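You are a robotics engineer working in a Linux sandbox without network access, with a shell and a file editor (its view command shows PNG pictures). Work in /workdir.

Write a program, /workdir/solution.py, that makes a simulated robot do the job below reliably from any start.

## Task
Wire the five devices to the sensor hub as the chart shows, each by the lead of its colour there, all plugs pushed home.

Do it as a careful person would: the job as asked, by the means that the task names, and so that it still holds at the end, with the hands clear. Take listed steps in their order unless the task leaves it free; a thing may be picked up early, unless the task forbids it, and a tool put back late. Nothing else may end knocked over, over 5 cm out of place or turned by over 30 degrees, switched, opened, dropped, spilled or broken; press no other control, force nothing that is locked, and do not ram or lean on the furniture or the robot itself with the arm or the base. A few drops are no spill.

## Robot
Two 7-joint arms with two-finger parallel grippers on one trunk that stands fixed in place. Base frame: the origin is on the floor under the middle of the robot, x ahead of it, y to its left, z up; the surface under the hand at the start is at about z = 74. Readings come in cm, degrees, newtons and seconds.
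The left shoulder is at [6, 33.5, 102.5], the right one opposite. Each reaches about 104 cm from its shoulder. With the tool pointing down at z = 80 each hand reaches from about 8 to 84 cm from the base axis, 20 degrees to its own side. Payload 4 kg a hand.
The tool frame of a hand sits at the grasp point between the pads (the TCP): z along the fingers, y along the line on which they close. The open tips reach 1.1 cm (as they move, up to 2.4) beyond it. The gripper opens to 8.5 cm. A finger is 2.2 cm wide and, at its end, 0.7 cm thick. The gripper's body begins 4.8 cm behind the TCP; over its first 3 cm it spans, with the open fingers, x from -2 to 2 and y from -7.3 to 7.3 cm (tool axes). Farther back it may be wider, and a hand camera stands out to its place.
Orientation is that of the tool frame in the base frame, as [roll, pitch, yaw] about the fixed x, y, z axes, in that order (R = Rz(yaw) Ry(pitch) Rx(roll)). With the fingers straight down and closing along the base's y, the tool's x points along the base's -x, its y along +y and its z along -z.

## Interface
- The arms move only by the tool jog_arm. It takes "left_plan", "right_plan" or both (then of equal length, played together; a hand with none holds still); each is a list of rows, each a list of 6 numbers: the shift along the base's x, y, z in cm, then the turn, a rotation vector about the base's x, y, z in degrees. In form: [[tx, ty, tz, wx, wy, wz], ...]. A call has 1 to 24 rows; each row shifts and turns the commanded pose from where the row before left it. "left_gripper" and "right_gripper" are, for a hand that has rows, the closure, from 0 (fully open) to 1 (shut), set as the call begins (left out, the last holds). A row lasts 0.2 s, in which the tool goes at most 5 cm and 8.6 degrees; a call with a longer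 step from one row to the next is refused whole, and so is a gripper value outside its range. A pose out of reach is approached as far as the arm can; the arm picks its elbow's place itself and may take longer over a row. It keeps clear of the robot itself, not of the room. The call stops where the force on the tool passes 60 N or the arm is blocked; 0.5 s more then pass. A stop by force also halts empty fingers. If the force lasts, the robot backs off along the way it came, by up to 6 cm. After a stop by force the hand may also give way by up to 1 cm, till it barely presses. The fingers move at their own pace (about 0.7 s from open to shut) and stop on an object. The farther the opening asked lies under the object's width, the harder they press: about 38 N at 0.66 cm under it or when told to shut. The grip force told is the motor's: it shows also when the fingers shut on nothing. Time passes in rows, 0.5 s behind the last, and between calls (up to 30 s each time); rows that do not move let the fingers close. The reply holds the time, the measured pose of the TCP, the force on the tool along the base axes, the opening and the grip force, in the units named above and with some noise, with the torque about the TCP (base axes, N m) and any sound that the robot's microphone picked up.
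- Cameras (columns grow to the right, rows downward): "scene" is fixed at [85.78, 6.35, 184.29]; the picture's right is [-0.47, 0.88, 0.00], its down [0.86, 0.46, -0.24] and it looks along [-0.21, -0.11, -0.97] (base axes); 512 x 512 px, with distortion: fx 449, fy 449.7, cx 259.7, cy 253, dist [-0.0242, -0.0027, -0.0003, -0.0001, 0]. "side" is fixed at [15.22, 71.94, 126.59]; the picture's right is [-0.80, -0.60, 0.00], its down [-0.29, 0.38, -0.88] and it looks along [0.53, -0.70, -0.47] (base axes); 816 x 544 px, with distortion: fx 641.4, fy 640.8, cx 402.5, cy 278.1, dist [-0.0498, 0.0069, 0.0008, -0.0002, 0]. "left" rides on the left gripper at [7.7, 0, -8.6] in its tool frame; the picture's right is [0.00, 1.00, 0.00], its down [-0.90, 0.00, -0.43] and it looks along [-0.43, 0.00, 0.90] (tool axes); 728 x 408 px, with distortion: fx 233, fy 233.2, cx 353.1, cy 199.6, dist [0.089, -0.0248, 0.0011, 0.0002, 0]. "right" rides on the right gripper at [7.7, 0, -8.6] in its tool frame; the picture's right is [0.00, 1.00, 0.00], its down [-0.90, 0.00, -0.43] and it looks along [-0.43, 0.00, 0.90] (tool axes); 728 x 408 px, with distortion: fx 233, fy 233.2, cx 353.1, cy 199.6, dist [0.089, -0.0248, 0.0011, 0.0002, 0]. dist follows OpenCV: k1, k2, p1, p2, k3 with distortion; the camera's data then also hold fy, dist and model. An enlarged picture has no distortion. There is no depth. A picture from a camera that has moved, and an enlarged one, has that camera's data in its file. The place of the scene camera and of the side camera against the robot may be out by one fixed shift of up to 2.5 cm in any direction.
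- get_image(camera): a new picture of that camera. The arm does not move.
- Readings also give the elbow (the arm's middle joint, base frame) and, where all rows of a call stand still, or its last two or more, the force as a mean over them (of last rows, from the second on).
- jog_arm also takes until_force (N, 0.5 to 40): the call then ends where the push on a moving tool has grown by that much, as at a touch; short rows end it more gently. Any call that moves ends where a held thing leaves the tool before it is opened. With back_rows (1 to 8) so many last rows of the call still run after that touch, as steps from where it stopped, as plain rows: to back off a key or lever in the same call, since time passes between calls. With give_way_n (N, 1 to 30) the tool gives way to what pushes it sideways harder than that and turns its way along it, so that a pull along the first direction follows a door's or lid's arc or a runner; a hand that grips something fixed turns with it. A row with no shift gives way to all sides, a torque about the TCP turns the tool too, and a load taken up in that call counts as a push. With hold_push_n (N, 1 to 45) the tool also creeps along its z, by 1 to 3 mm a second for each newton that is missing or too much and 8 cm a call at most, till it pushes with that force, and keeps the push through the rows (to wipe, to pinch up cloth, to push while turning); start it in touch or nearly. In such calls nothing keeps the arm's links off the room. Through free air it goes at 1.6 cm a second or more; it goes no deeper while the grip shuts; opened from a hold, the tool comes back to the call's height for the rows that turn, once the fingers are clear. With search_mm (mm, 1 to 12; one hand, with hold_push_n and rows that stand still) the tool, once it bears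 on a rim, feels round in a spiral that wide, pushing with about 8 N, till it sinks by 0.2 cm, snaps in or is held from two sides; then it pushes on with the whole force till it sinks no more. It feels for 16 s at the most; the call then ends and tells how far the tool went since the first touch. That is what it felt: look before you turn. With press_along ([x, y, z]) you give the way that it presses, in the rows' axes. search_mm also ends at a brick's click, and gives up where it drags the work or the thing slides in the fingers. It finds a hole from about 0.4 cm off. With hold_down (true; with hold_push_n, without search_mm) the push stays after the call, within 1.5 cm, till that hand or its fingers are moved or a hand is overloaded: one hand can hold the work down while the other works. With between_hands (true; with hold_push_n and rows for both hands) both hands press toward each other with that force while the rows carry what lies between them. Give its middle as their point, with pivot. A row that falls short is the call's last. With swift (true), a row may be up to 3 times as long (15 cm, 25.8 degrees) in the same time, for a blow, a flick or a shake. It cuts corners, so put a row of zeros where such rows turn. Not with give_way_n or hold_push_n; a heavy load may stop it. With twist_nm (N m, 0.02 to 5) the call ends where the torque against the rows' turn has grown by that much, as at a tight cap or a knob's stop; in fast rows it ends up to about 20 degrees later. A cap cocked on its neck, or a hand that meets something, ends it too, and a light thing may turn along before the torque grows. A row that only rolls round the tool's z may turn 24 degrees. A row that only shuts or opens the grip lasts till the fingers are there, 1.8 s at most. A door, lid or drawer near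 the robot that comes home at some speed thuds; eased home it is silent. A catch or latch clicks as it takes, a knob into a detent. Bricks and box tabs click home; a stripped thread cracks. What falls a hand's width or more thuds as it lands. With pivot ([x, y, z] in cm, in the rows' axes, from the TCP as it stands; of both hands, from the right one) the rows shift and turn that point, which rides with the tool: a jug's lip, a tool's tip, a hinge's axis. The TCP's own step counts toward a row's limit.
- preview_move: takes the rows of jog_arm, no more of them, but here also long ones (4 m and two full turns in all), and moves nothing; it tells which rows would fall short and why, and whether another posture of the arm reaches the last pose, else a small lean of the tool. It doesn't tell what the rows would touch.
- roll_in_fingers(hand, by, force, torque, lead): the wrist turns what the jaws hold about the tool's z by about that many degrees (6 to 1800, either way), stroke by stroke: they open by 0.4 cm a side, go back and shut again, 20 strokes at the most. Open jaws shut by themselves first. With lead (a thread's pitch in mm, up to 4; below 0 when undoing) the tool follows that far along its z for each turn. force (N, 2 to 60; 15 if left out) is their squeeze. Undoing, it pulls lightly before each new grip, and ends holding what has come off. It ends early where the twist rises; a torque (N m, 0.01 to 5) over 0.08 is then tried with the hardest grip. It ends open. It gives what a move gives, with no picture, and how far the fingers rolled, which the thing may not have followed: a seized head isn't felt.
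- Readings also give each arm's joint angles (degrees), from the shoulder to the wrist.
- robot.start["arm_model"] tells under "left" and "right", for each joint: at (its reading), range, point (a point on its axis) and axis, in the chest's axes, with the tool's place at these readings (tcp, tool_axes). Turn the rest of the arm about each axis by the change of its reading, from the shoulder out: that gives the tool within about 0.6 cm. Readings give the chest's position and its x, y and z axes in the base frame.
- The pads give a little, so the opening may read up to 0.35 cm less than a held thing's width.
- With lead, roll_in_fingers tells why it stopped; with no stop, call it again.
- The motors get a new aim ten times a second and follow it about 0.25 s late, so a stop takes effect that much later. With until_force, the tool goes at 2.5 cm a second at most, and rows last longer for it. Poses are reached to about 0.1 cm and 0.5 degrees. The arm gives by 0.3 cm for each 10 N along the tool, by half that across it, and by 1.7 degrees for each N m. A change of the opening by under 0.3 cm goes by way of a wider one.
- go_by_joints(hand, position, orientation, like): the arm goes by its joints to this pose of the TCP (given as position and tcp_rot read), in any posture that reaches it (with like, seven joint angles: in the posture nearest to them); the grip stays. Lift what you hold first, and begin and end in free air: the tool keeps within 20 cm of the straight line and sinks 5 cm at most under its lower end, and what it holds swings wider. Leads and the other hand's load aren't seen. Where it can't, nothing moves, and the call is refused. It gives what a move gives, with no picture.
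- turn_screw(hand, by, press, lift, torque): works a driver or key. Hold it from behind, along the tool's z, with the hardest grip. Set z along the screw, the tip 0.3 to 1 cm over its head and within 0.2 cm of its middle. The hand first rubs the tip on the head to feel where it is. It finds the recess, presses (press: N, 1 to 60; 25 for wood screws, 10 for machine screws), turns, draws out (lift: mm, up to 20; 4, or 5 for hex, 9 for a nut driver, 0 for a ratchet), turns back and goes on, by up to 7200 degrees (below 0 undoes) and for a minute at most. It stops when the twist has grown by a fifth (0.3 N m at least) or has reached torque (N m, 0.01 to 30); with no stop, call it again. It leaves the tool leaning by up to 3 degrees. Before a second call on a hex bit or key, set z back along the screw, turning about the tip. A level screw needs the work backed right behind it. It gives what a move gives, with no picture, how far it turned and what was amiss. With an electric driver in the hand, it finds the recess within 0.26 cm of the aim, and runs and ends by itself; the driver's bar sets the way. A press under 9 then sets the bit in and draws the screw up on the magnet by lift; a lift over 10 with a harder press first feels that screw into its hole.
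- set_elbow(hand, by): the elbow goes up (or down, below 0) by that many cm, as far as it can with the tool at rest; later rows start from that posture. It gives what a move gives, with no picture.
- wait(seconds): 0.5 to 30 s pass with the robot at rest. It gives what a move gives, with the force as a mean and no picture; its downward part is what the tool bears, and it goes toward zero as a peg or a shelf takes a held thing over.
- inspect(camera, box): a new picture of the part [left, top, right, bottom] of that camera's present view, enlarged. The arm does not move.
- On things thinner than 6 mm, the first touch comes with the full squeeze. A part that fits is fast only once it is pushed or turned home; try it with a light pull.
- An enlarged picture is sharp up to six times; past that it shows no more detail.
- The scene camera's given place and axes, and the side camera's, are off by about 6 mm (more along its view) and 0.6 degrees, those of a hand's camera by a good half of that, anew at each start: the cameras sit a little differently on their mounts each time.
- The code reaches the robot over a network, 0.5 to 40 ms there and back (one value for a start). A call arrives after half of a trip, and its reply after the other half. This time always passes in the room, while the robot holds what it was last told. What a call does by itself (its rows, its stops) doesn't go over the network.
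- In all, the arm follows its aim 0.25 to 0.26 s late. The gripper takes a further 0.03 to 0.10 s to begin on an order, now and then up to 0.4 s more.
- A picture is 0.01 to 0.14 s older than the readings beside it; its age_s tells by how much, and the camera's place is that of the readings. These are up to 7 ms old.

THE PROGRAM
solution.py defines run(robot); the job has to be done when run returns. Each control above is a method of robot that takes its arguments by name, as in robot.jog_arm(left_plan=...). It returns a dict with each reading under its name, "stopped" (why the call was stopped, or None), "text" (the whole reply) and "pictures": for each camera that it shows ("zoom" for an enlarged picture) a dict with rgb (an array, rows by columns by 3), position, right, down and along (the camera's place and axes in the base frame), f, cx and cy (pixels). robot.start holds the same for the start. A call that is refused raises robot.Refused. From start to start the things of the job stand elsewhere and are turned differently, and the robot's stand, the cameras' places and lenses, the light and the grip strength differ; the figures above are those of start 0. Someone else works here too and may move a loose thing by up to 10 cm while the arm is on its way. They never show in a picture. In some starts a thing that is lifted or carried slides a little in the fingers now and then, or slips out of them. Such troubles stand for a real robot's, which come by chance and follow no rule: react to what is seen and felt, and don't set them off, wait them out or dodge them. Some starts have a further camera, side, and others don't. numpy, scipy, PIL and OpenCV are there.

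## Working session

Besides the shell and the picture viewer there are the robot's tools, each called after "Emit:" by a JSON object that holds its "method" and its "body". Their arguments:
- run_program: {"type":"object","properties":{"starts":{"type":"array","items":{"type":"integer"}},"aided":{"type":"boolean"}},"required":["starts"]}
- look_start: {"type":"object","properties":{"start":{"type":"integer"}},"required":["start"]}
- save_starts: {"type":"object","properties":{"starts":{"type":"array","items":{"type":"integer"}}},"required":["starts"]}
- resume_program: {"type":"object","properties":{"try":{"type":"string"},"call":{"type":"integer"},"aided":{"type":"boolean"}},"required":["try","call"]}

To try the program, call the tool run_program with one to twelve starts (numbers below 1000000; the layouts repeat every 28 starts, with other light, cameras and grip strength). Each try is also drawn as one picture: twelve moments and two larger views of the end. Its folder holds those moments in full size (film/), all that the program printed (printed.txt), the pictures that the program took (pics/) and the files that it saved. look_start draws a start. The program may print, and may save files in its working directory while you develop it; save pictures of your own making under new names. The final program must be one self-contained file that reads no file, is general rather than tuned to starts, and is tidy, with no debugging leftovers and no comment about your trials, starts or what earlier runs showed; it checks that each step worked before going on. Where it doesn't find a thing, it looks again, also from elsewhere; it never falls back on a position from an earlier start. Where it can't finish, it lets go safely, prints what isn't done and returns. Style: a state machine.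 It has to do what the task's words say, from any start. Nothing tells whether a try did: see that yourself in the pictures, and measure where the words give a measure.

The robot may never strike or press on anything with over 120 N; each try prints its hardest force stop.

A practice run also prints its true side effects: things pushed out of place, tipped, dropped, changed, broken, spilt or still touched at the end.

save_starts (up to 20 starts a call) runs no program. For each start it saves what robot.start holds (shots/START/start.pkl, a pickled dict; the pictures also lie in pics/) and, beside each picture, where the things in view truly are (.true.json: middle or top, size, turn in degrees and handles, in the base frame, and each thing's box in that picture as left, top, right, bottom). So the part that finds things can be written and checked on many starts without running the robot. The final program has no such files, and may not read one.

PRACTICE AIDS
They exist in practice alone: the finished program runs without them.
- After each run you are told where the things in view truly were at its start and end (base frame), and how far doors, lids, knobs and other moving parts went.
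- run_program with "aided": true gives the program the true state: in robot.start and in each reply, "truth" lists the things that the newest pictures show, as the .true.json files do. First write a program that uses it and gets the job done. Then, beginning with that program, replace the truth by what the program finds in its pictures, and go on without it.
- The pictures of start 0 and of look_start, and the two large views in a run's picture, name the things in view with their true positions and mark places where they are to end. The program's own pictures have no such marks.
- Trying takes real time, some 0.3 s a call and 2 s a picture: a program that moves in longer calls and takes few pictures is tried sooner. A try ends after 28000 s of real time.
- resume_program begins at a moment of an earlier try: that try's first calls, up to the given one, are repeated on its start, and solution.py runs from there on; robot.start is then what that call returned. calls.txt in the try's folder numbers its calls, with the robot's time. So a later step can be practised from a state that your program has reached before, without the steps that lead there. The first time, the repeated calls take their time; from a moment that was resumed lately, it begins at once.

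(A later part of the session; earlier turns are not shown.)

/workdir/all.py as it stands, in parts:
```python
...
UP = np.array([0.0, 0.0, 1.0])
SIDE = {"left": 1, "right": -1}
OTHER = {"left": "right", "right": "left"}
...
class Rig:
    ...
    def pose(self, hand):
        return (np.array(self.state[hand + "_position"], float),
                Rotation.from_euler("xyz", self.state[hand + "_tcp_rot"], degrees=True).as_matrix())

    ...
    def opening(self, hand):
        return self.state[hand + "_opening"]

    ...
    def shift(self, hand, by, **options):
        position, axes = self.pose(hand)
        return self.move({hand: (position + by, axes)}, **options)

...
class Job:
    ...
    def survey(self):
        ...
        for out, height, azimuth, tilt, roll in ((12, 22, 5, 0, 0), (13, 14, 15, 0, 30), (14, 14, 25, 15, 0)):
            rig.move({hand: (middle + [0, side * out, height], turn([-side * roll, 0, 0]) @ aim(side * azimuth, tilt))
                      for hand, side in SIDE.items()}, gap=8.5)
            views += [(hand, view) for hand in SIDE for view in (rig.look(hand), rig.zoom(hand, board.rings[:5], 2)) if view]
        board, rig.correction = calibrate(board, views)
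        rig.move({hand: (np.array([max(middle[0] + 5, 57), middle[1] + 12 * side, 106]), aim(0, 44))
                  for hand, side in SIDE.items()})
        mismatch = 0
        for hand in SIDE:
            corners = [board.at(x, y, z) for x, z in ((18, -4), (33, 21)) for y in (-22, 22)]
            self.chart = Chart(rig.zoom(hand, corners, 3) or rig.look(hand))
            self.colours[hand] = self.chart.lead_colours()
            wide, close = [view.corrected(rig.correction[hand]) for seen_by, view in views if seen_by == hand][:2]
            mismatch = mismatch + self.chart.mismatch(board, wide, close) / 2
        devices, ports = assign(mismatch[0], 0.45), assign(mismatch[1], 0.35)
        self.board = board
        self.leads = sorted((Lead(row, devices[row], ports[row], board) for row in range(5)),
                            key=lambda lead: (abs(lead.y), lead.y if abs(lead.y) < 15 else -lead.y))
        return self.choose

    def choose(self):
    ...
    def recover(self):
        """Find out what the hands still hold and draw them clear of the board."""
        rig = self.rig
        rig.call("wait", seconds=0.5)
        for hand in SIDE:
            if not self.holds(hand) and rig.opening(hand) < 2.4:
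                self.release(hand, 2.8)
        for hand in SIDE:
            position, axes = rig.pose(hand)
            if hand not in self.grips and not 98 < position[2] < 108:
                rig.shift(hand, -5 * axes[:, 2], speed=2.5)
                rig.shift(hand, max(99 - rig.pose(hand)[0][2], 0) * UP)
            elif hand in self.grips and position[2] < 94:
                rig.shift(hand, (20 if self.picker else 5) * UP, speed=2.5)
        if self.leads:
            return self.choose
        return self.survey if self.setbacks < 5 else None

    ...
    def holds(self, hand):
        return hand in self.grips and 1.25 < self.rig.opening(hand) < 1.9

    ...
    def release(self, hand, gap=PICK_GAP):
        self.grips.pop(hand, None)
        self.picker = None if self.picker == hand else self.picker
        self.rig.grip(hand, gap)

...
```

```bash
cd /workdir && cat src/a_head.py src/b_arm.py && cat faults.py spy.py
```

```text
"""Wire five devices to a sensor hub as a wiring chart shows.

Both hand cameras are calibrated on the board's sockets and the chart is read. Each lead is then
picked up by one plug, passed to the other hand, caught by its hanging plug, and pushed home at the
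device and at the hub. Lengths are in cm, angles in degrees, places in the robot's base frame.
"""
import re
from collections import namedtuple

import cv2
import numpy as np
from scipy.optimize import least_squares, linear_sum_assignment
from scipy.spatial.transform import Rotation

UP = np.array([0.0, 0.0, 1.0])
SIDE = {"left": 1, "right": -1}
OTHER = {"left": "right", "right": "left"}
SHOULDER = (6.0, 33.5)
TABLE_Z = 74.0

# The board: rings of the hub's ports and of the devices, from the top of the middle port's ring.
HUB_HEIGHT = 4.3
PORT_PITCH = 4.2
HOLE_RADIUS, RING_RADIUS = 0.45, 0.95
RINGS = np.array([[0, PORT_PITCH * (2 - k), 0] for k in range(5)]
                 + [[10, 20 - 10 * k, z] for k, z in enumerate((2.2, 2.2, 0.8, 1.4, 1.2))])
WALL_Y, TABLE_EDGE_X = -61.5, -14.0
# Its blocks as (least x, most x, middle y, half width, top): the plate, the hub and the devices.
PLATE = (-4.3, 13.5, 0, 26, -3.5)
BLOCKS = [(-3.5, 1.5, 0, 10.7, -0.4)] + [(7.3, 11.5, y, half, z - 0.4)
                                         for (_, y, z), half in zip(RINGS[5:], (1.7, 1.7, 3.2, 1.7, 2.4))]

# A plug, measured back from the tip of its pin.
PIN_END, COLLAR_END, BODY_END, PLUG_END = 1.2, 2.42, 4.58, 5.6
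PIN_RADIUS, CORNER_RADIUS, REAR_RADIUS = 0.39, 0.855, 0.79
ENTERED, HOME_DEPTH = 0.45, 1.25      # how far the tip is in its socket

# The grip for plugging in: the plug leans from the fingers towards the hand's camera.
LEAN = 35.0
NOSE = np.array([np.sin(np.radians(LEAN)), 0.0, np.cos(np.radians(LEAN))])
ACROSS = np.array([NOSE[2], 0.0, -NOSE[0]])
GRIP_BACK, PASS_BACK = 4.9, 5.3

# The grip for picking up, across the collar; and corners of the gripper at its opening, finger tips first.
COLLAR_BACK, COLLAR_DEPTH, PICK_GAP = 1.15, 1.8, 3.2
GRIPPER = np.array([[middle + a * x, b * y, z] for middle, x, y, z in (
    (0, 1.1, 2.3, 2.25), (0, 1.1, 1.6, 2.25), (0, 1.2, 3.0, -1.2), (0, 1.8, 5.5, -4.6), (7.7, 2.0, 2.4, -6.4))
    for a in (-1, 1) for b in (-1, 1)])


class Setback(Exception):
    """A step did not work out as planned."""


# ---------------------------------------------------------------- geometry

def unit(v):
    v = np.asarray(v, float)
    return v / np.linalg.norm(v, axis=-1, keepdims=True)


def turn(rotvec):
    return Rotation.from_rotvec(rotvec, degrees=True).as_matrix()


def rotvec(matrix):
    return Rotation.from_matrix(matrix).as_rotvec(degrees=True)


def heading(azimuth):
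    return np.array([np.cos(np.radians(azimuth)), np.sin(np.radians(azimuth)), 0.0])


def square_to(v, axis):
    """The direction of the part of v that is square to the axis."""
    return unit(v - axis * np.sum(v * axis, axis=-1, keepdims=True))


def tool_axes(z, x):
    x = square_to(x, z)
    return np.column_stack([x, np.cross(z, x), z])


def aim(azimuth, tilt):
    """Fingers tilted from straight down towards the azimuth, with the camera behind them."""
    return turn(azimuth * UP) @ turn([0, -tilt, 0]) @ np.diag([-1.0, 1.0, -1.0])


def leaning_grip(plug, forward, back):
    """The tool's pose on a plug's body, so far behind its tip, with the fingers leaning forward of it."""
    axes = tool_axes(NOSE[2] * plug.nose + NOSE[0] * square_to(forward, plug.nose), plug.nose)
    return plug.at(back) + 0.75 * axes @ ACROSS, axes


def collar_grip(plug, height=0.0):
    """The tool's pose above a lying plug's collar, with the camera over the cable."""
    nose = unit(unit(plug.nose * [1, 1, 0]) + np.clip(plug.nose[2], -0.35, 0.35) * UP)
    axes = tool_axes(square_to(-UP, nose), -nose)
    return plug.at(COLLAR_BACK) - COLLAR_DEPTH * axes[:, 2] + height * UP, axes


def high_above(plug):
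    """The pose in free air, well within reach, from which the hand comes down on a lying plug."""
    position, axes = collar_grip(plug, 12)
    return np.clip(position, [45, -np.inf, 101], [62, np.inf, np.inf]), axes


# ---------------------------------------------------------------- arms

class Arm:
    """The kinematics of one arm, to foresee the postures that a move leads to."""

    def __init__(self, start, hand):
        model, chest = start["arm_model"][hand], np.array(start["chest position"])
        self.side = SIDE[hand]
        self.zero, self.range = np.array(model["at"]), np.array(model["range"])
        self.points, self.axes = np.array(model["point"]) + chest, unit(model["axis"])
        self.tcp, self.tool = np.array(model["tcp"]) + chest, np.array(model["tool_axes"]).T

    def forward(self, joints):
        """The tool's place and axes, and each joint's point and axis."""
        rotation, shift, points, axes = np.eye(3), np.zeros(3), [], []
        for point, own in zip(self.points, turn(self.axes * (joints - self.zero)[:, None])):
            points.append(rotation @ point + shift)
            rotation = rotation @ own
            shift = points[-1] - rotation @ point
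            axes.append(rotation @ self.axes[len(axes)])
        return rotation @ self.tcp + shift, rotation @ self.tool, np.array(points), np.array(axes)

    def jacobian(self, joints):
        tcp, tool, points, axes = self.forward(joints)
        return tcp, tool, np.vstack([np.cross(axes, tcp - points).T, 20 * axes.T])

    def follow(self, joints, poses):
        """The joint angles along a path of the tool, each step taken with the least joint motion."""
        trace = []
        for position, axes in poses:
            for _ in range(2):
                tcp, tool, jacobian = self.jacobian(joints)
                error = np.r_[position - tcp, 20 * np.radians(rotvec(axes @ tool.T))]
                step = jacobian.T @ np.linalg.solve(jacobian @ jacobian.T + 0.5 * np.eye(6), error)
                joints = joints + np.degrees(step)
            trace.append(joints)
        return np.array(trace)

    def elbow(self, joints):
        return self.forward(joints)[2][3]

    def swivel(self, joints):
        """How far the elbow is swung outwards from its highest place, about the line to the wrist."""
        shoulder, elbow, wrist = self.forward(joints)[2][[1, 3, 5]]
        up = square_to(UP, unit(wrist - shoulder))
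        out = self.side * np.cross(up, unit(wrist - shoulder))
        return np.degrees(np.arctan2((elbow - shoulder) @ out, (elbow - shoulder) @ up))

    def swung(self, joints, least):
        """Postures with the tool at rest and the elbow swung, down to the least swivel; the nearest first."""
        tcp, tool, jacobian = self.jacobian(joints)
        now, found = self.swivel(joints), []
        for sign in (1, -1):
            posture, way = joints, sign * np.linalg.svd(jacobian)[2][-1]
            for steps in range(1, 16):
                free = np.linalg.svd(self.jacobian(posture)[2])[2][-1]
                way = free * np.sign(free @ way)
                posture = self.follow(posture + 10 * way, [(tcp, tool)])[-1]
                if not min(least, now) < self.swivel(posture) < max(70, now) or self.margin(posture) < 2:
                    break
                found.append((steps, posture))
        return [posture for _, posture in sorted(found, key=lambda entry: entry[0])]

    def margin(self, joints):
        return min((joints - self.range[:, 0]).min(), (self.range[:, 1] - joints).min())

    def strain(self, trace, wall):
        """How far postures come too near a joint's stop, a straight shoulder or wrist, or the wall."""
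        nearest = min(self.elbow(joints)[1] for joints in trace[::2]) if self.side < 0 else np.inf
        lacks = [8 - self.margin(trace), 12 - trace[:, 1].min(), 14 - trace[:, 5].min(), 6 * (wall + 10 - nearest)]
        return np.maximum(lacks, 0).sum()

    def posture(self, position, axes, out, wall):
        """Joint angles for a pose of the tool with the elbow high and about so far out; None if there are none."""
        def misfit(joints):
            tcp, tool, points, _ = self.forward(joints)
            return np.r_[position - tcp, 0.3 * rotvec(axes @ tool.T), min(points[3, 1] - wall - 11, 0),
                         0.03 * (points[3, 1] - max(self.side * out, wall + 12))]

        low, high = [-100, 12, -150, 5, -165, -112, -165], [100, 90, 60, 140, 165, 112, 165]
        best = min((least_squares(misfit, [-20, 30, -50, 90, 20, 60, roll], bounds=(low, high), max_nfev=25)
                    for roll in (120, 0, -120)), key=lambda fit: fit.cost)
        return best.x if np.linalg.norm(best.fun[:7]) < 0.5 else None


def path(start, goal, extra_roll, shares):
    """Poses between two poses: the fingers swing the short way while the tool rolls evenly."""
    (p0, r0), (p1, r1) = start, goal
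    normal = np.cross(r0[:, 2], r1[:, 2])
    sine = np.linalg.norm(normal)
    swing = normal / max(sine, 1e-9) * np.degrees(np.arctan2(sine, r0[:, 2] @ r1[:, 2]))
    roll = rotvec((turn(swing) @ r0).T @ r1)[2]
    roll -= extra_roll * np.sign(roll)
    poses = [(p0 + t * (p1 - p0), turn(t * swing) @ r0 @ turn(t * roll * UP)) for t in shares]
    return poses, np.hypot(np.linalg.norm(swing), roll)


class Rig:
    """The robot's hands and their cameras."""

    def __init__(self, robot):
        self.robot, self.state = robot, robot.start
        self.arm = {hand: Arm(robot.start, hand) for hand in SIDE}
        self.lens = {hand: View(robot.start["pictures"][hand]) for hand in SIDE}
        self.mount = {}
        for hand, view in self.lens.items():
            position, axes = self.pose(hand)
            self.mount[hand] = axes.T @ (view.position - position), axes.T @ view.axes
        self.correction = {hand: np.zeros(6) for hand in SIDE}
        self.wall = -np.inf
        self.sounds = set()

    def pose(self, hand):
        return (np.array(self.state[hand + "_position"], float),
                Rotation.from_euler("xyz", self.state[hand + "_tcp_rot"], degrees=True).as_matrix())

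    def joints(self, hand):
        return np.array(self.state[hand + "_joint angles"], float)

    def opening(self, hand):
        return self.state[hand + "_opening"]

    def call(self, control, **arguments):
        try:
            self.state = {**self.state, **getattr(self.robot, control)(**arguments)}
        except self.robot.Refused as refusal:
            raise Setback(f"{control} was refused: {refusal}") from None
        for line in self.state["text"].splitlines():
            self.sounds.update(re.findall(r"\w+", line) if line.startswith("heard") else ())
        return self.state

    def heard(self, sound):
        """Whether a sound was heard since this was last asked."""
        found = sound in self.sounds
        self.sounds.discard(sound)
        return found

    def strain(self, hand, posture, goal, extra_roll):
        """How ill the arm would fare on a straight move that begins in this posture."""
        arm, start = self.arm[hand], self.pose(hand)
        steps = 3 + int(path(start, goal, extra_roll, [])[1] / 8 + np.linalg.norm(goal[0] - start[0]) / 4)
        return arm.strain(arm.follow(posture, path(start, goal, extra_roll, np.linspace(0, 1, steps))[0]), self.wall)

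    def prepare(self, hand, goal):
        """Set the elbow so that the arm can follow a move; gives the extra roll that the move needs."""
        arm, start, joints = self.arm[hand], self.pose(hand), self.joints(hand)
        angle = path(start, goal, 0, [])[1]
        if angle < 10 and np.linalg.norm(goal[0] - start[0]) < 4:
            return 0
        extra = min((0, 360) if angle > 60 else (0,), key=lambda roll: self.strain(hand, joints, goal, roll) + roll / 36)
        least, best, free = self.strain(hand, joints, goal, extra), joints, start[0][2] > 97
        for posture in arm.swung(joints, -12 if free else 15) if least > 0.5 else ():
            strain = self.strain(hand, posture, goal, extra)
            if strain < least - 0.5:
                least, best = strain, posture
            if least <= 0.5:
                break
        rise = arm.elbow(best)[2] - arm.elbow(joints)[2]
        if best is not joints and free and min(arm.swivel(best), arm.swivel(joints)) < 30:
            self.go(hand, *start, best)     # near its top, the elbow's height says little about its place
        elif abs(rise) > 0.2:
            self.call("set_elbow", hand=hand, by=float(rise))
        return extra

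    def move(self, goals, speed=4.5, gap=None, ease=0, touch=None):
        """Move hands in straight lines to their (position, axes); ease spreads start and stop over rows.

        With touch, the move ends where it meets that force. Tells whether it got all the way.
        """
        extra, count = {}, 1
        for hand, goal in goals.items():
            extra[hand] = self.prepare(hand, goal)
            angle = path(self.pose(hand), goal, extra[hand], [])[1]
            length = np.linalg.norm(goal[0] - self.pose(hand)[0])
            count = max(count, int(np.ceil(max(length / speed, angle / 8.4))))
        weights = np.convolve(np.ones(count), np.ones(ease + 1))
        shares = np.r_[0, np.cumsum(weights) / weights.sum(), 1]
        rows, options = {}, {"until_force": touch} if touch else {}
        for hand, goal in goals.items():
            poses = path(self.pose(hand), goal, extra[hand], shares)[0]
            rows[hand] = np.array([[*(b[0] - a[0]), *rotvec(b[1] @ a[1].T)] for a, b in zip(poses, poses[1:])])
            options.update({hand + "_gripper": 1 - gap / 8.5} if gap else {})
        for first in range(0, len(shares) - 1, 24):
            plans = {hand + "_plan": plan[first:first + 24].round(4).tolist() for hand, plan in rows.items()}
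            if self.call("jog_arm", **plans, **options)["stopped"]:
                if touch:
                    return False
                raise Setback("a move was stopped: " + self.state["stopped"])
        for hand, (position, axes) in goals.items():
            reached, reached_axes = self.pose(hand)
            if np.linalg.norm(reached - position) > 2 or np.linalg.norm(rotvec(axes @ reached_axes.T)) > 8:
                raise Setback(f"the {hand} hand fell short of its goal")
        return True

    def shift(self, hand, by, **options):
        position, axes = self.pose(hand)
        return self.move({hand: (position + by, axes)}, **options)

    def travel(self, hand, position, axes, out=45):
        """Take a hand through free air to a pose, in a fresh posture with the elbow about so far out."""
        posture = self.arm[hand].posture(position, axes, out, self.wall)
        if posture is None:
            raise Setback(f"a place is out of the {hand} hand's reach")
        self.go(hand, position, axes, posture)

    def go(self, hand, position, axes, posture):
        self.call("go_by_joints", hand=hand, position=position.tolist(), like=posture.tolist(),
                  orientation=Rotation.from_matrix(axes).as_euler("xyz", degrees=True).tolist())
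        if self.state["stopped"]:
            raise Setback("a move was stopped: " + self.state["stopped"])

    def reach(self, goals, **options):
        """Take hands to poses in free air: straight where the arm can follow, else by the joints."""
        for hand, goal in goals.items():
            if self.strain(hand, self.joints(hand), goal, 0) > 10:
                self.travel(hand, *goal)
        self.move(goals, **options)

    def grip(self, hand, gap):
        self.call("jog_arm", **{hand + "_plan": [[0] * 6], hand + "_gripper": 1 - gap / 8.5})

    def camera(self, hand):
        """The hand's camera where it stands now, without a picture."""
        (position, axes), (offset, facing) = self.pose(hand), self.mount[hand]
        return self.lens[hand].placed(position + axes @ offset, axes @ facing).corrected(self.correction[hand])

    def look(self, hand):
        return View(self.call("get_image", camera=hand)["pictures"][hand]).corrected(self.correction[hand])

    def zoom(self, hand, points, margin):
        """An enlarged picture that holds the points with a margin in cm; None if they are out of view."""
        camera, points = self.camera(hand), np.atleast_2d(points)
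        depth = camera.depth(points).min()
        if depth < 3:
            return None
        pixels, pad = camera.project(points), margin * camera.fx / depth
        size = np.array(camera.rgb.shape[1::-1])
        low, high = np.clip(pixels.min(0) - pad, 0, size), np.clip(pixels.max(0) + pad, 0, size)
        if (high - low).min() < 16:
            return None
        reply = self.call("inspect", camera=hand, box=[int(v) for v in (*low, *high)])
        return View(reply["pictures"]["zoom"]).corrected(self.correction[hand])




def PREP(job, spy):
    seed = int(round(abs(spy.start['left_position'][0] * 100) + abs(spy.start['right_position'][1] * 100)))
    kinds = ['aloft', 'dev', 'port', 'late', 'lay']; kinds = kinds[seed % 5:] + kinds[:seed % 5]
    if STATION(seed): kinds[kinds.index('aloft')] = 'station'
    print('faults', kinds); done = set(); count = {}
    def due(kind):
        i = job.leads.index(job.lead)
        if kinds[i] == kind and i not in done: done.add(i); return True
    def drop(hand): job.rig.grip(hand, 3.2); job.rig.call('wait', seconds=1); job.rig.grip(hand, 0)
    measure, plug_in, pass_back = job.measure, job.plug_in, job.pass_back
    def measure2(hand):
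        if job.picker:
            high = abs(job.rig.pose(hand)[0][1] - job.board.origin[1]) > 20
            if due('aloft' if high else 'station'): drop(hand)
        return measure(hand)
    def plug_in2():
        device, port = job.lead.ends
        if len(job.grips) == 2:
            if due('dev'): drop(device.hand)
            elif due('port'): drop(port.hand)
        elif due('late'): drop(port.hand)
        return plug_in()
    def pass_back2(held):
        return None if abs(job.rig.pose(job.picker)[0][1] - job.board.origin[1]) < 20 and due('lay') else pass_back(held)
    plug_in2.__name__ = 'plug_in'
    job.measure, job.plug_in, job.pass_back = measure2, plug_in2, pass_back2
STATION = lambda seed: seed // 5 % 2


# ---------------------------------------------------------------- development wrapper
import pickle, sys, time, traceback
LOG = []; OUT = open('log.txt', 'w'); np.set_printoptions(suppress=True, precision=2, linewidth=200)
def say(*a): print(*a, file=OUT, flush=True)
def where():
    f = sys._getframe(); out = []
    while f:
        if isinstance(f.f_locals.get('self'), Job) and f.f_code.co_name not in ('run', '<lambda>', '<dictcomp>', '<listcomp>', '<genexpr>', 'wrapped'): out.append(f.f_code.co_name if out and 0 else '%s:%d' % (f.f_code.co_name, f.f_lineno))
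        f = f.f_back
    return '>'.join(out[::-1][:2])
class Spy:
    def __init__(s, r): s.r = r; s.start = r.start; s.Refused = r.Refused; s.n = 0; s.truth = None; s.t = r.start['t']
    def __getattr__(s, name):
        def f(**k):
            try: r = getattr(s.r, name)(**k)
            except s.Refused as e: s.n += 1; say(s.n, 'REFUSED', name, where(), e); raise
            s.n += 1; s.t = r.get('t', s.t)
            if name in ('get_image', 'inspect'):
                T = r.get('truth'); s.truth = T['things'] if isinstance(T, dict) else T
                pic = dict(list(r['pictures'].values())[0]); pic['jpg'] = cv2.imencode('.jpg', pic.pop('rgb')[..., ::-1], [1, 97, cv2.IMWRITE_JPEG_SAMPLING_FACTOR, cv2.IMWRITE_JPEG_SAMPLING_FACTOR_444])[1]
                LOG.append(dict(n=s.n, tag=where(), cam=k['camera'], pic=pic, truth=s.truth, last={k: v for k, v in r.items() if k not in ('pictures', 'truth', 'text', 'arm_model')}))
                if len(LOG) == 1: say('picture reply keys', list(r))
            else:
                extra = [l for l in r['text'].splitlines() if l.startswith('heard')]
                say('%d %s %.1f %s' % (s.n, name[:3], r['t'], where()), *['%s %s op %.2f q %s ey %.0f F %s' % (h[0].upper(), r[h + '_position'], r[h + '_opening'], [round(x) for x in r[h + '_joint angles']], r[h + '_elbow'][1], [round(x) for x in r[h + '_wrist_force']]) for h in SIDE if h + '_plan' in k or k.get('hand') == h], (r['stopped'] or '')[:260 if 'search_mm' in k else 90], *extra)
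            return r
        return f
NAMES = ['grey', 'black', 'yellow', 'green', 'orange']
def run(robot):
    spy = Spy(robot); job = Job(spy); real_fit = fit_plug
    def fit(view, colour, paper, guess, reach, side):
        t0 = time.process_time(); plug = real_fit(view, colour, paper, guess, reach, side)
        hand = LOG[-1]['cam']; row = int(np.argmin(np.abs(job.colours[hand][0] - colour).sum(1))); err = ''
        P = [np.array(t['centre']) for t in spy.truth or [] if t['name'] == NAMES[row] + ' plug']
        if P: err = 'err %s' % min((plug.middle - p for p in P), key=np.linalg.norm)
        LOG[-1].update(row=row, guess=(guess.middle, guess.nose), reach=reach, side=side, fit=(plug.middle, plug.nose, plug.score), correction=job.rig.correction[hand], colours=job.colours[hand])
        say('  %d fit %s %s %s score %.2f col %s at %s nose %s moved %s %s cpu %.1f' % (spy.n, where(), hand[0], NAMES[row], plug.score, NAMES[likeliest_colour(view, plug, job.colours[hand][0], paper)], plug.middle, plug.nose, plug.middle - guess.middle, err, time.process_time() - t0))
        return plug
    globals()['fit_plug'] = fit
    def wrap(name):
        inner = getattr(job, name)
        def wrapped(*a, **k):
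            r = inner(*a, **k)
            if name == 'measure': say('    held tip %s nose %s' % (r.at(0), r.nose))
            if name == 'survey': say('BOARD', job.board.origin, job.board.yaw, job.rig.correction, job.chart.place, [(l.row, l.y, l.port) for l in job.leads], job.colours)
            if name == 'room': say('    room', r)
            if name == 'depth': say('    depth %.2f' % r)
            if name == 'candidates': say('    candidates', [(h[0], g.middle[:2].round().tolist()) for h, g in r[:8]])
            return r
        wrapped.__name__ = name; setattr(job, name, wrapped)
    for name in ('measure', 'survey', 'room', 'depth', 'candidates'): wrap(name)
    import builtins
    globals()['print'] = lambda *a, **k: (builtins.print(*a, **k), None) if k else (builtins.print('%d %.0f' % (spy.n, spy.t), *a), say('!!!', *a))
    try:
        if 'PREP' in globals(): PREP(job, spy)
        job.run()
    except Exception:
        print(traceback.format_exc()[-900:])
    print('end: filled', len(job.filled), 'setbacks', job.setbacks)
    pickle.dump(LOG, open('log.pkl', 'wb'))
```

```bash
cd /workdir && sed -n 180,230p src/g_job.py; cat mock5.py mock2.py
```

```text
        goal = self.holding(holder, top, np.cross(forward, top.nose))
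        if np.linalg.norm(goal[0] - rig.pose(holder)[0]) > 3:
            self.rest(hand)
            rig.shift(holder, max(112 - rig.pose(holder)[0][2], 0) * UP, speed=2, ease=2)
            rig.reach({holder: goal}, speed=2, ease=4)
        rig.grip(hand, 6)
        rig.travel(hand, np.array([51, top.at(0)[1] + 10 * side, 103]), aim(-15 * side, LEAN - 5), 47)
        guess, forward = Plug(top.at(0) + [5.6, -5.6 * side, -22.8], -UP), heading(-25 * side)
        plug = self.sight(hand, guess, [1.5, 3, 3, 12, 12])
        for shift in ([0, 0, 0], [-4, 4 * side, -3], [6, 4 * side, 0]):
            if not plug:
                rig.shift(hand, np.array(shift))
                plug = self.sight(hand, Plug(top.at(0) + [2, -2 * side, -24], -UP), [6, 10, 9, 25, 25], sure=True)
        if not plug:
            self.measure(holder)
            raise Setback("the hanging plug was not seen")
        self.approach(hand, plug, forward, GRIP_BACK, 7, level=True, speed=3.5)
        plug = self.calm(hand, plug)
        self.approach(hand, plug, forward, GRIP_BACK, 0, gap=5, speed=1.5)
        plug = self.sight(hand, plug, [1, 1.5, 1.5, 10, 10]) or plug
        self.approach(hand, plug, forward, GRIP_BACK, 0, speed=1)
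        self.close(hand, plug)
        rig.move({h: (np.array([53, top.at(0)[1] + 10 * SIDE[h], z]), aim(-15 * SIDE[h], LEAN))
                  for h, z in ((hand, 101), (holder, 105))})
        return self.choose

    def plug_in(self):
        """Push the next end home: first the device's, then the hub's."""
        rig, board, (device, port) = self.rig, self.board, self.lead.ends
        end, side = self.open_ends(self.lead)[0], SIDE[device.hand]
        if end is device:
            rig.move({device.hand: (board.at(8, self.lead.y + side, 20), aim(device.azimuth, LEAN)),
                      port.hand: (board.at(0, self.lead.y - 16 * side, 20), aim(port.azimuth + 10 * side, LEAN))})
        else:
            self.hover(end, 13, 1.5)
        if not self.insert(end):
            self.release(end.hand)
            raise Setback("the plug would not go home in this grip")
        self.filled.add(end.ring)
        self.release(end.hand, 2.6)
        fingers = rig.pose(end.hand)[1][:, 2]
        rig.shift(end.hand, -6 * fingers, speed=2.5)
        rig.shift(end.hand, 7 * UP - (5 if end is device else 2) * fingers)
        if end is device:
            rig.move({end.hand: (board.at(4, side * 30, 24), aim(10 * side, 10))})
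        return self.choose

    def unplug(self):
        """Take the plugged end of a lead whose other end has got away, to begin it anew."""
        rig, (end,) = self.rig, [end for end in self.lead.ends if end.ring in self.filled]
        plug, forward = self.seated(end), heading(end.azimuth)
from mock2 import *
E_=dict(np=np); exec(open('faults.py').read(),E_)
def prep(j,m):
    g=m.jog_arm; last={}
    def jog(**k):
        r=g(**k)
        for h in SIDE:
            if k.get(h+'_gripper')==1 and h in j.grips: m.op[h]=3; r[h+'_opening']=3
        return r
    m.jog_arm=jog; E_['PREP'](j,m)
def job(k): return re.sub(r'\S+-speed\S+ |nudge\S+ ','',trial(k,prep)[1]).replace('\n',' / ')
if __name__=='__main__':
    with Pool(2) as p:
        for l in p.imap(job,[int(k) for k in sys.argv[1:]]): print(l,flush=True)
"""kinematic mock of the real Job: python3 mock2.py starts"""
import sys,json,io,contextlib,traceback
from data import *
from multiprocessing import Pool
cv2.setNumThreads(1)
HUB=np.load('hubs.npy'); NAMES=['grey','black','yellow','green','orange']
def segd(a,b,c,d):
    t=np.linspace(0,1,12)[:,None]; return np.linalg.norm((a+t*(b-a))[:,None]-(c+t*(d-c))[None],axis=-1).min()
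class Mock:
    class Refused(Exception): pass
    def __init__(s,k):
        s.start=pickle.load(open('shots/%d/start.pkl'%k,'rb')); o=np.array([52.96,-2.51,78.3]); s.o=o+np.round((np.r_[HUB[k,1:3],78.3]-o)/5)*5
        s.arm={h:Arm(s.start,h) for h in SIDE}; s.q={h:np.array(s.start[h+'_joint angles'],float) for h in SIDE}; s.t=0; s.op={h:8.5 for h in SIDE}; s.T=[]; s.worst={}; s.n=0; s.ne=s.nt=0; s.snap=False; s.log=[]
        for c in('scene','left','right','side'):
            try: T=json.load(open('shots/%d/pics/000_%s.true.json'%(k,c))); T=T['things'] if isinstance(T,dict) else T
            except Exception: continue
            s.T+=[t for t in T if not any(u['name']==t['name'] and u['centre']==t['centre'] for u in s.T)]
    def where(s):
        f=sys._getframe(); out=[]
        while f:
            if isinstance(f.f_locals.get('self'),Job) and f.f_code.co_name!='run': out.append('%s:%d'%(f.f_code.co_name,f.f_lineno))
            f=f.f_back
        return out[-1] if out else ''
    def note(s,key,v):
        if key not in s.worst or v<s.worst[key][0]: s.worst[key]=(round(float(v),1),s.where())
    def check(s):
        S={}
        for h in SIDE:
            q=s.q[h]; a=s.arm[h]; p,R,P,_=a.forward(q); m=np.minimum(q-a.range[:,0],a.range[:,1]-q)
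            s.note(h[0]+'j2',q[1]) if q[1]<8 else 0; s.note(h[0]+'j6',q[5]) if q[5]<8 else 0; s.note(h[0]+'lim%d'%(m.argmin()+1),m.min()) if m.min()<5 else 0
            S[h]=[(P[1],P[3],5.5),(P[3],P[5],4.6),(P[5],p-13*R[:,2],4.6)]
            if h=='right': s.note('wall',min(P[3,1]-7.5,P[5,1]-5,(p+R@[7.7,0,-8.6])[1]-3)-(s.o[1]-61.5))
        s.note('arms',min(segd(a,b,c,d)-r-u for a,b,r in S['left'] for c,d,u in S['right']))
    def reply(s,what='',hands=()):
        r={'t':s.t,'stopped':None,'text':'heard: snap' if s.snap else 't:'}; s.n+=1; s.snap=False
        for h in SIDE:
            p,R,P,_=s.arm[h].forward(s.q[h]); r.update({h+'_position':p.round(2).tolist(),h+'_tcp_rot':Rotation.from_matrix(R).as_euler('xyz',degrees=True).tolist(),h+'_joint angles':s.q[h].tolist(),h+'_elbow':P[3].tolist(),h+'_opening':max(s.op[h],1.5),h+'_wrist_force':[0,0,0]})
        if what: s.log.append('%.0f %s %s '%(s.t,what,s.where())+' '.join('%s %s q %s ey %.0f'%(h[0],r[h+'_position'],s.q[h].round().astype(int).tolist(),r[h+'_elbow'][1]) for h in hands))
        return r
    def jog_arm(s,**k):
        tr={}; s.snap='hold_push_n' in k
        for h in SIDE:
            if h+'_gripper' in k: s.op[h]=8.5*(1-k[h+'_gripper'])
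            if h+'_plan' in k:
                p,R,_,_=s.arm[h].forward(s.q[h]); poses=[]; assert len(k[h+'_plan'])<=24
                if s.snap: p=p-(.5 if k['hold_push_n']>15 else 1.05)*UP
                for row in k[h+'_plan']:
                    assert np.linalg.norm(row[:3])<=5 and np.linalg.norm(row[3:])<=8.6,row
                    for i in range(2): p=p+np.array(row[:3])/2; R=turn(np.array(row[3:])/2)@R; poses.append((p,R))
                tr[h]=s.arm[h].follow(s.q[h],poses); s.note(h[0]+'-speed',-np.abs(np.diff(np.vstack([s.q[h],tr[h]]),axis=0)).max()*10)
        for i in range(1,len(poses),2):
            for h in tr: s.q[h]=tr[h][i]
            s.check()
        s.t+=len(poses)*.1+.6; return s.reply('jog',tr)
    def go_by_joints(s,hand,position,orientation,like):
        q0=s.q[hand]; R=Rotation.from_euler('xyz',orientation,degrees=True).as_matrix(); q1=s.arm[hand].follow(np.array(like),[(np.array(position),R)]*3)[-1]; s.nt+=1
        for t in np.linspace(0,1,12):
            s.q[hand]=q0+t*(q1-q0); s.check(); p,R,_,_=s.arm[hand].forward(s.q[hand])
            if abs(position[2]-103)<.01: s.note('cable',min(np.linalg.norm((p+R@v)[:2]-[52.6,0.7*s.o[1]+.75-SIDE[hand]*5.6]) for v in([0,0,1],[9,0,-8.6],[0,6,-6],[0,-6,-6])))
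            s.note('travelz',p[2]-78.3)
        s.t+=1+np.abs(q1-q0).max()/22; return s.reply('GO',[hand])
    def set_elbow(s,hand,by):
        a=s.arm[hand]; z=a.elbow(s.q[hand])[2]+by; s.q[hand]=min([s.q[hand]]+a.swung(s.q[hand],12),key=lambda q:abs(a.elbow(q)[2]-z)); s.check(); s.t+=1.2; s.ne+=1; return s.reply('elbow',[hand])
    def wait(s,seconds): s.t+=seconds; return s.reply()
    def get_image(s,camera): return dict(s.reply(),pictures={camera:s.start['pictures'][camera]})
    def inspect(s,camera,box): return dict(s.reply(),pictures={'zoom':s.start['pictures'][camera]})
def trial(k,prep=None):
    m=Mock(k); ch=([t for t in m.T if t['name']=='wiring chart']+[dict(centre=m.o+[27,0,0])])[0]
    class C(Chart):
        def __init__(s,v): s.place=np.r_[ch['centre'][:2],87.65,((ch.get('yaw',0)+45)%90-45)]
        def lead_colours(s): return np.ones((5,3)),np.ones(3)
        def mismatch(s,*a): return np.array([1-np.eye(5),1-np.eye(5)[[2,0,4,1,3]]])
    M.update(find_hub=lambda v:Board(m.o,0),calibrate=lambda b,v:(b,{h:np.zeros(6) for h in SIDE}),Chart=C)
    class J(Job):
        def candidates(s):
            col=NAMES[s.lead.row]; cs=np.array([t for t in m.T if t['name']==col+' lead'][0]['corners']); c=np.array(min([t for t in m.T if t['name']==col+' plug'],key=lambda t:t['centre'][0])['centre'])
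            n=unit((c-cs[np.argmin(np.linalg.norm(cs-c,axis=1))])*[1,1,0]); return [('left' if c[1]>m.o[1] else 'right',Plug(c,n))]
        def sight(s,hand,guess,reach,*a,**k):
            cam=s.rig.camera(hand); m.t+=1.3
            if not cam.shows(np.array([guess.at(0),guess.at(5.6)])).all(): m.note('unseen',0)
            return Plug(guess.middle,guess.nose,.7)
        def nudge(s,*a): m.note('nudge',-abs(a[2])); return Job.nudge(s,*a)
    f=io.StringIO()
    with contextlib.redirect_stdout(f):
        j=J(m)
        if prep: prep(j,m)
        j.run()
    return m,'%d %s t %.0f elb %d go %d %s %s'%(k,m.o[:2].round(),m.t,m.ne,m.nt,' '.join('%s=%s(%s)'%(a,*b) for a,b in m.worst.items()),f.getvalue()[:900])
def line(k): return trial(k)[1]
if __name__=='__main__':
    ks=[int(a) for a in sys.argv[1:]] or range(28)
    if len(ks)==1: m,l=trial(ks[0]); print('\n'.join(m.log)); print(l)
    else:
        with Pool(2) as p:
            for l in p.imap(line,ks): print(l,flush=True)
```

```bash
cd /workdir && python3 - <<'E'
p='src/g_job.py'; s=open(p).read()
old=s[s.index("        for hand in SIDE:\n            if not self.holds(hand) and rig.opening(hand) < 2.4:"):s.index("        if self.leads:\n            return self.choose")]
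new='''        for hand in SIDE:
            if not self.holds(hand) and (hand in self.grips or rig.opening(hand) < 2.4):
                self.release(hand, np.clip(rig.opening(hand) + 1, 2.8, 8.5))
        for hand in SIDE:
            position, axes = rig.pose(hand)
            if hand in self.grips:
                if position[2] < 94:
                    rig.shift(hand, (20 if self.picker else 5) * UP, speed=2.5)
            elif position[2] < 98 or np.linalg.norm(position - rig.pose(OTHER[hand])[0]) < 8:
                rig.shift(hand, -5 * axes[:, 2], speed=2.5)
                rig.shift(hand, max(99 - rig.pose(hand)[0][2], 0) * UP)
'''
s=s.replace(old,new); open(p,'w').write(s)
E
cat src/*.py > all.py; timeout 550 python3 mock5.py 0 1 2 3 5 15 22 27
```

```text
0 [53. -3.] t 781 elb 4 go 24 wall=2.5(catch:966) arms=7.7(catch:982) travelz=19.8(plug_in:995) cable=12.2(catch:966) faults ['lay', 'station', 'dev', 'port', 'late'] / lay_down: the lead was put down / hand_over: the plug has left the right hand / plug_in: the plug has left the left hand / plug_in: the plug has left the right hand / plug_in: the plug has left the left hand / 
1 [48. -8.] t 782 elb 2 go 24 wall=2.9(plug_in:1004) arms=7.7(catch:982) travelz=15.3(survey:855) cable=12.2(catch:966) faults ['lay', 'aloft', 'dev', 'port', 'late'] / lay_down: the lead was put down / hand_over: the plug has left the right hand / plug_in: the plug has left the left hand / plug_in: the plug has left the right hand / plug_in: the plug has left the left hand / 
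2 [53.  7.] t 831 elb 12 go 33 wall=1.2(survey:857) arms=7.7(catch:982) travelz=17.0(seek:892) cable=12.2(catch:966) faults ['lay', 'station', 'dev', 'port', 'late'] / lay_down: the lead was put down / hand_over: the plug has left the right hand / plug_in: the plug has left the left hand / plug_in: the plug has left the right hand / plug_in: the plug has left the left hand / 
3 [48. -3.] t 813 elb 10 go 29 wall=1.8(plug_in:991) arms=7.7(catch:982) travelz=16.5(seek:892) cable=12.2(catch:966) faults ['dev', 'port', 'late', 'lay', 'aloft'] / plug_in: the plug has left the left hand / plug_in: the plug has left the left hand / plug_in: the plug has left the right hand / lay_down: the lead was put down / hand_over: the plug has left the left hand / 
5 [58.  2.] t 796 elb 8 go 24 wall=0.6(survey:855) arms=7.7(catch:982) travelz=20.6(catch:966) cable=12.2(catch:966) lj6=5.3(plug_in:995) faults ['lay', 'aloft', 'dev', 'port', 'late'] / lay_down: the lead was put down / hand_over: the plug has left the right hand / plug_in: the plug has left the left hand / plug_in: the plug has left the right hand / plug_in: the plug has left the left hand / 
15 [53. 12.] t 833 elb 15 go 38 wall=2.3(recover:1083) arms=7.7(catch:982) travelz=17.0(seek:892) cable=12.2(catch:966) lj6=-0.7(plug_in:999) faults ['station', 'dev', 'port', 'late', 'lay'] / hand_over: the plug has left the left hand / plug_in: the plug has left the right hand / plug_in: the plug has left the right hand / plug_in: the plug has left the right hand / lay_down: the lead was put down / 
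22 [58. -3.] t 790 elb 6 go 23 wall=1.9(plug_in:1001) arms=7.7(catch:982) travelz=19.3(catch:966) cable=12.2(catch:966) rj6=2.5(plug_in:995) faults ['station', 'dev', 'port', 'late', 'lay'] / hand_over: the plug has left the left hand / plug_in: the plug has left the right hand / plug_in: the plug has left the right hand / plug_in: the plug has left the right hand / lay_down: the lead was put down / 
27 [43. 12.] t 857 elb 14 go 44 wall=1.7(survey:857) arms=7.7(catch:982) travelz=16.4(check:1051) cable=12.2(catch:966) faults ['late', 'lay', 'aloft', 'dev', 'port'] / plug_in: the plug has left the right hand / lay_down: the lead was put down / hand_over: the plug has left the right hand / plug_in: the plug has left the left hand / plug_in: the plug has left the left hand / 
```

```bash
cd /workdir && cat src/*.py spy.py faults.py > solution.py && python3 -c "import ast;ast.parse(open('solution.py').read())"
```

```text
(no output)
```

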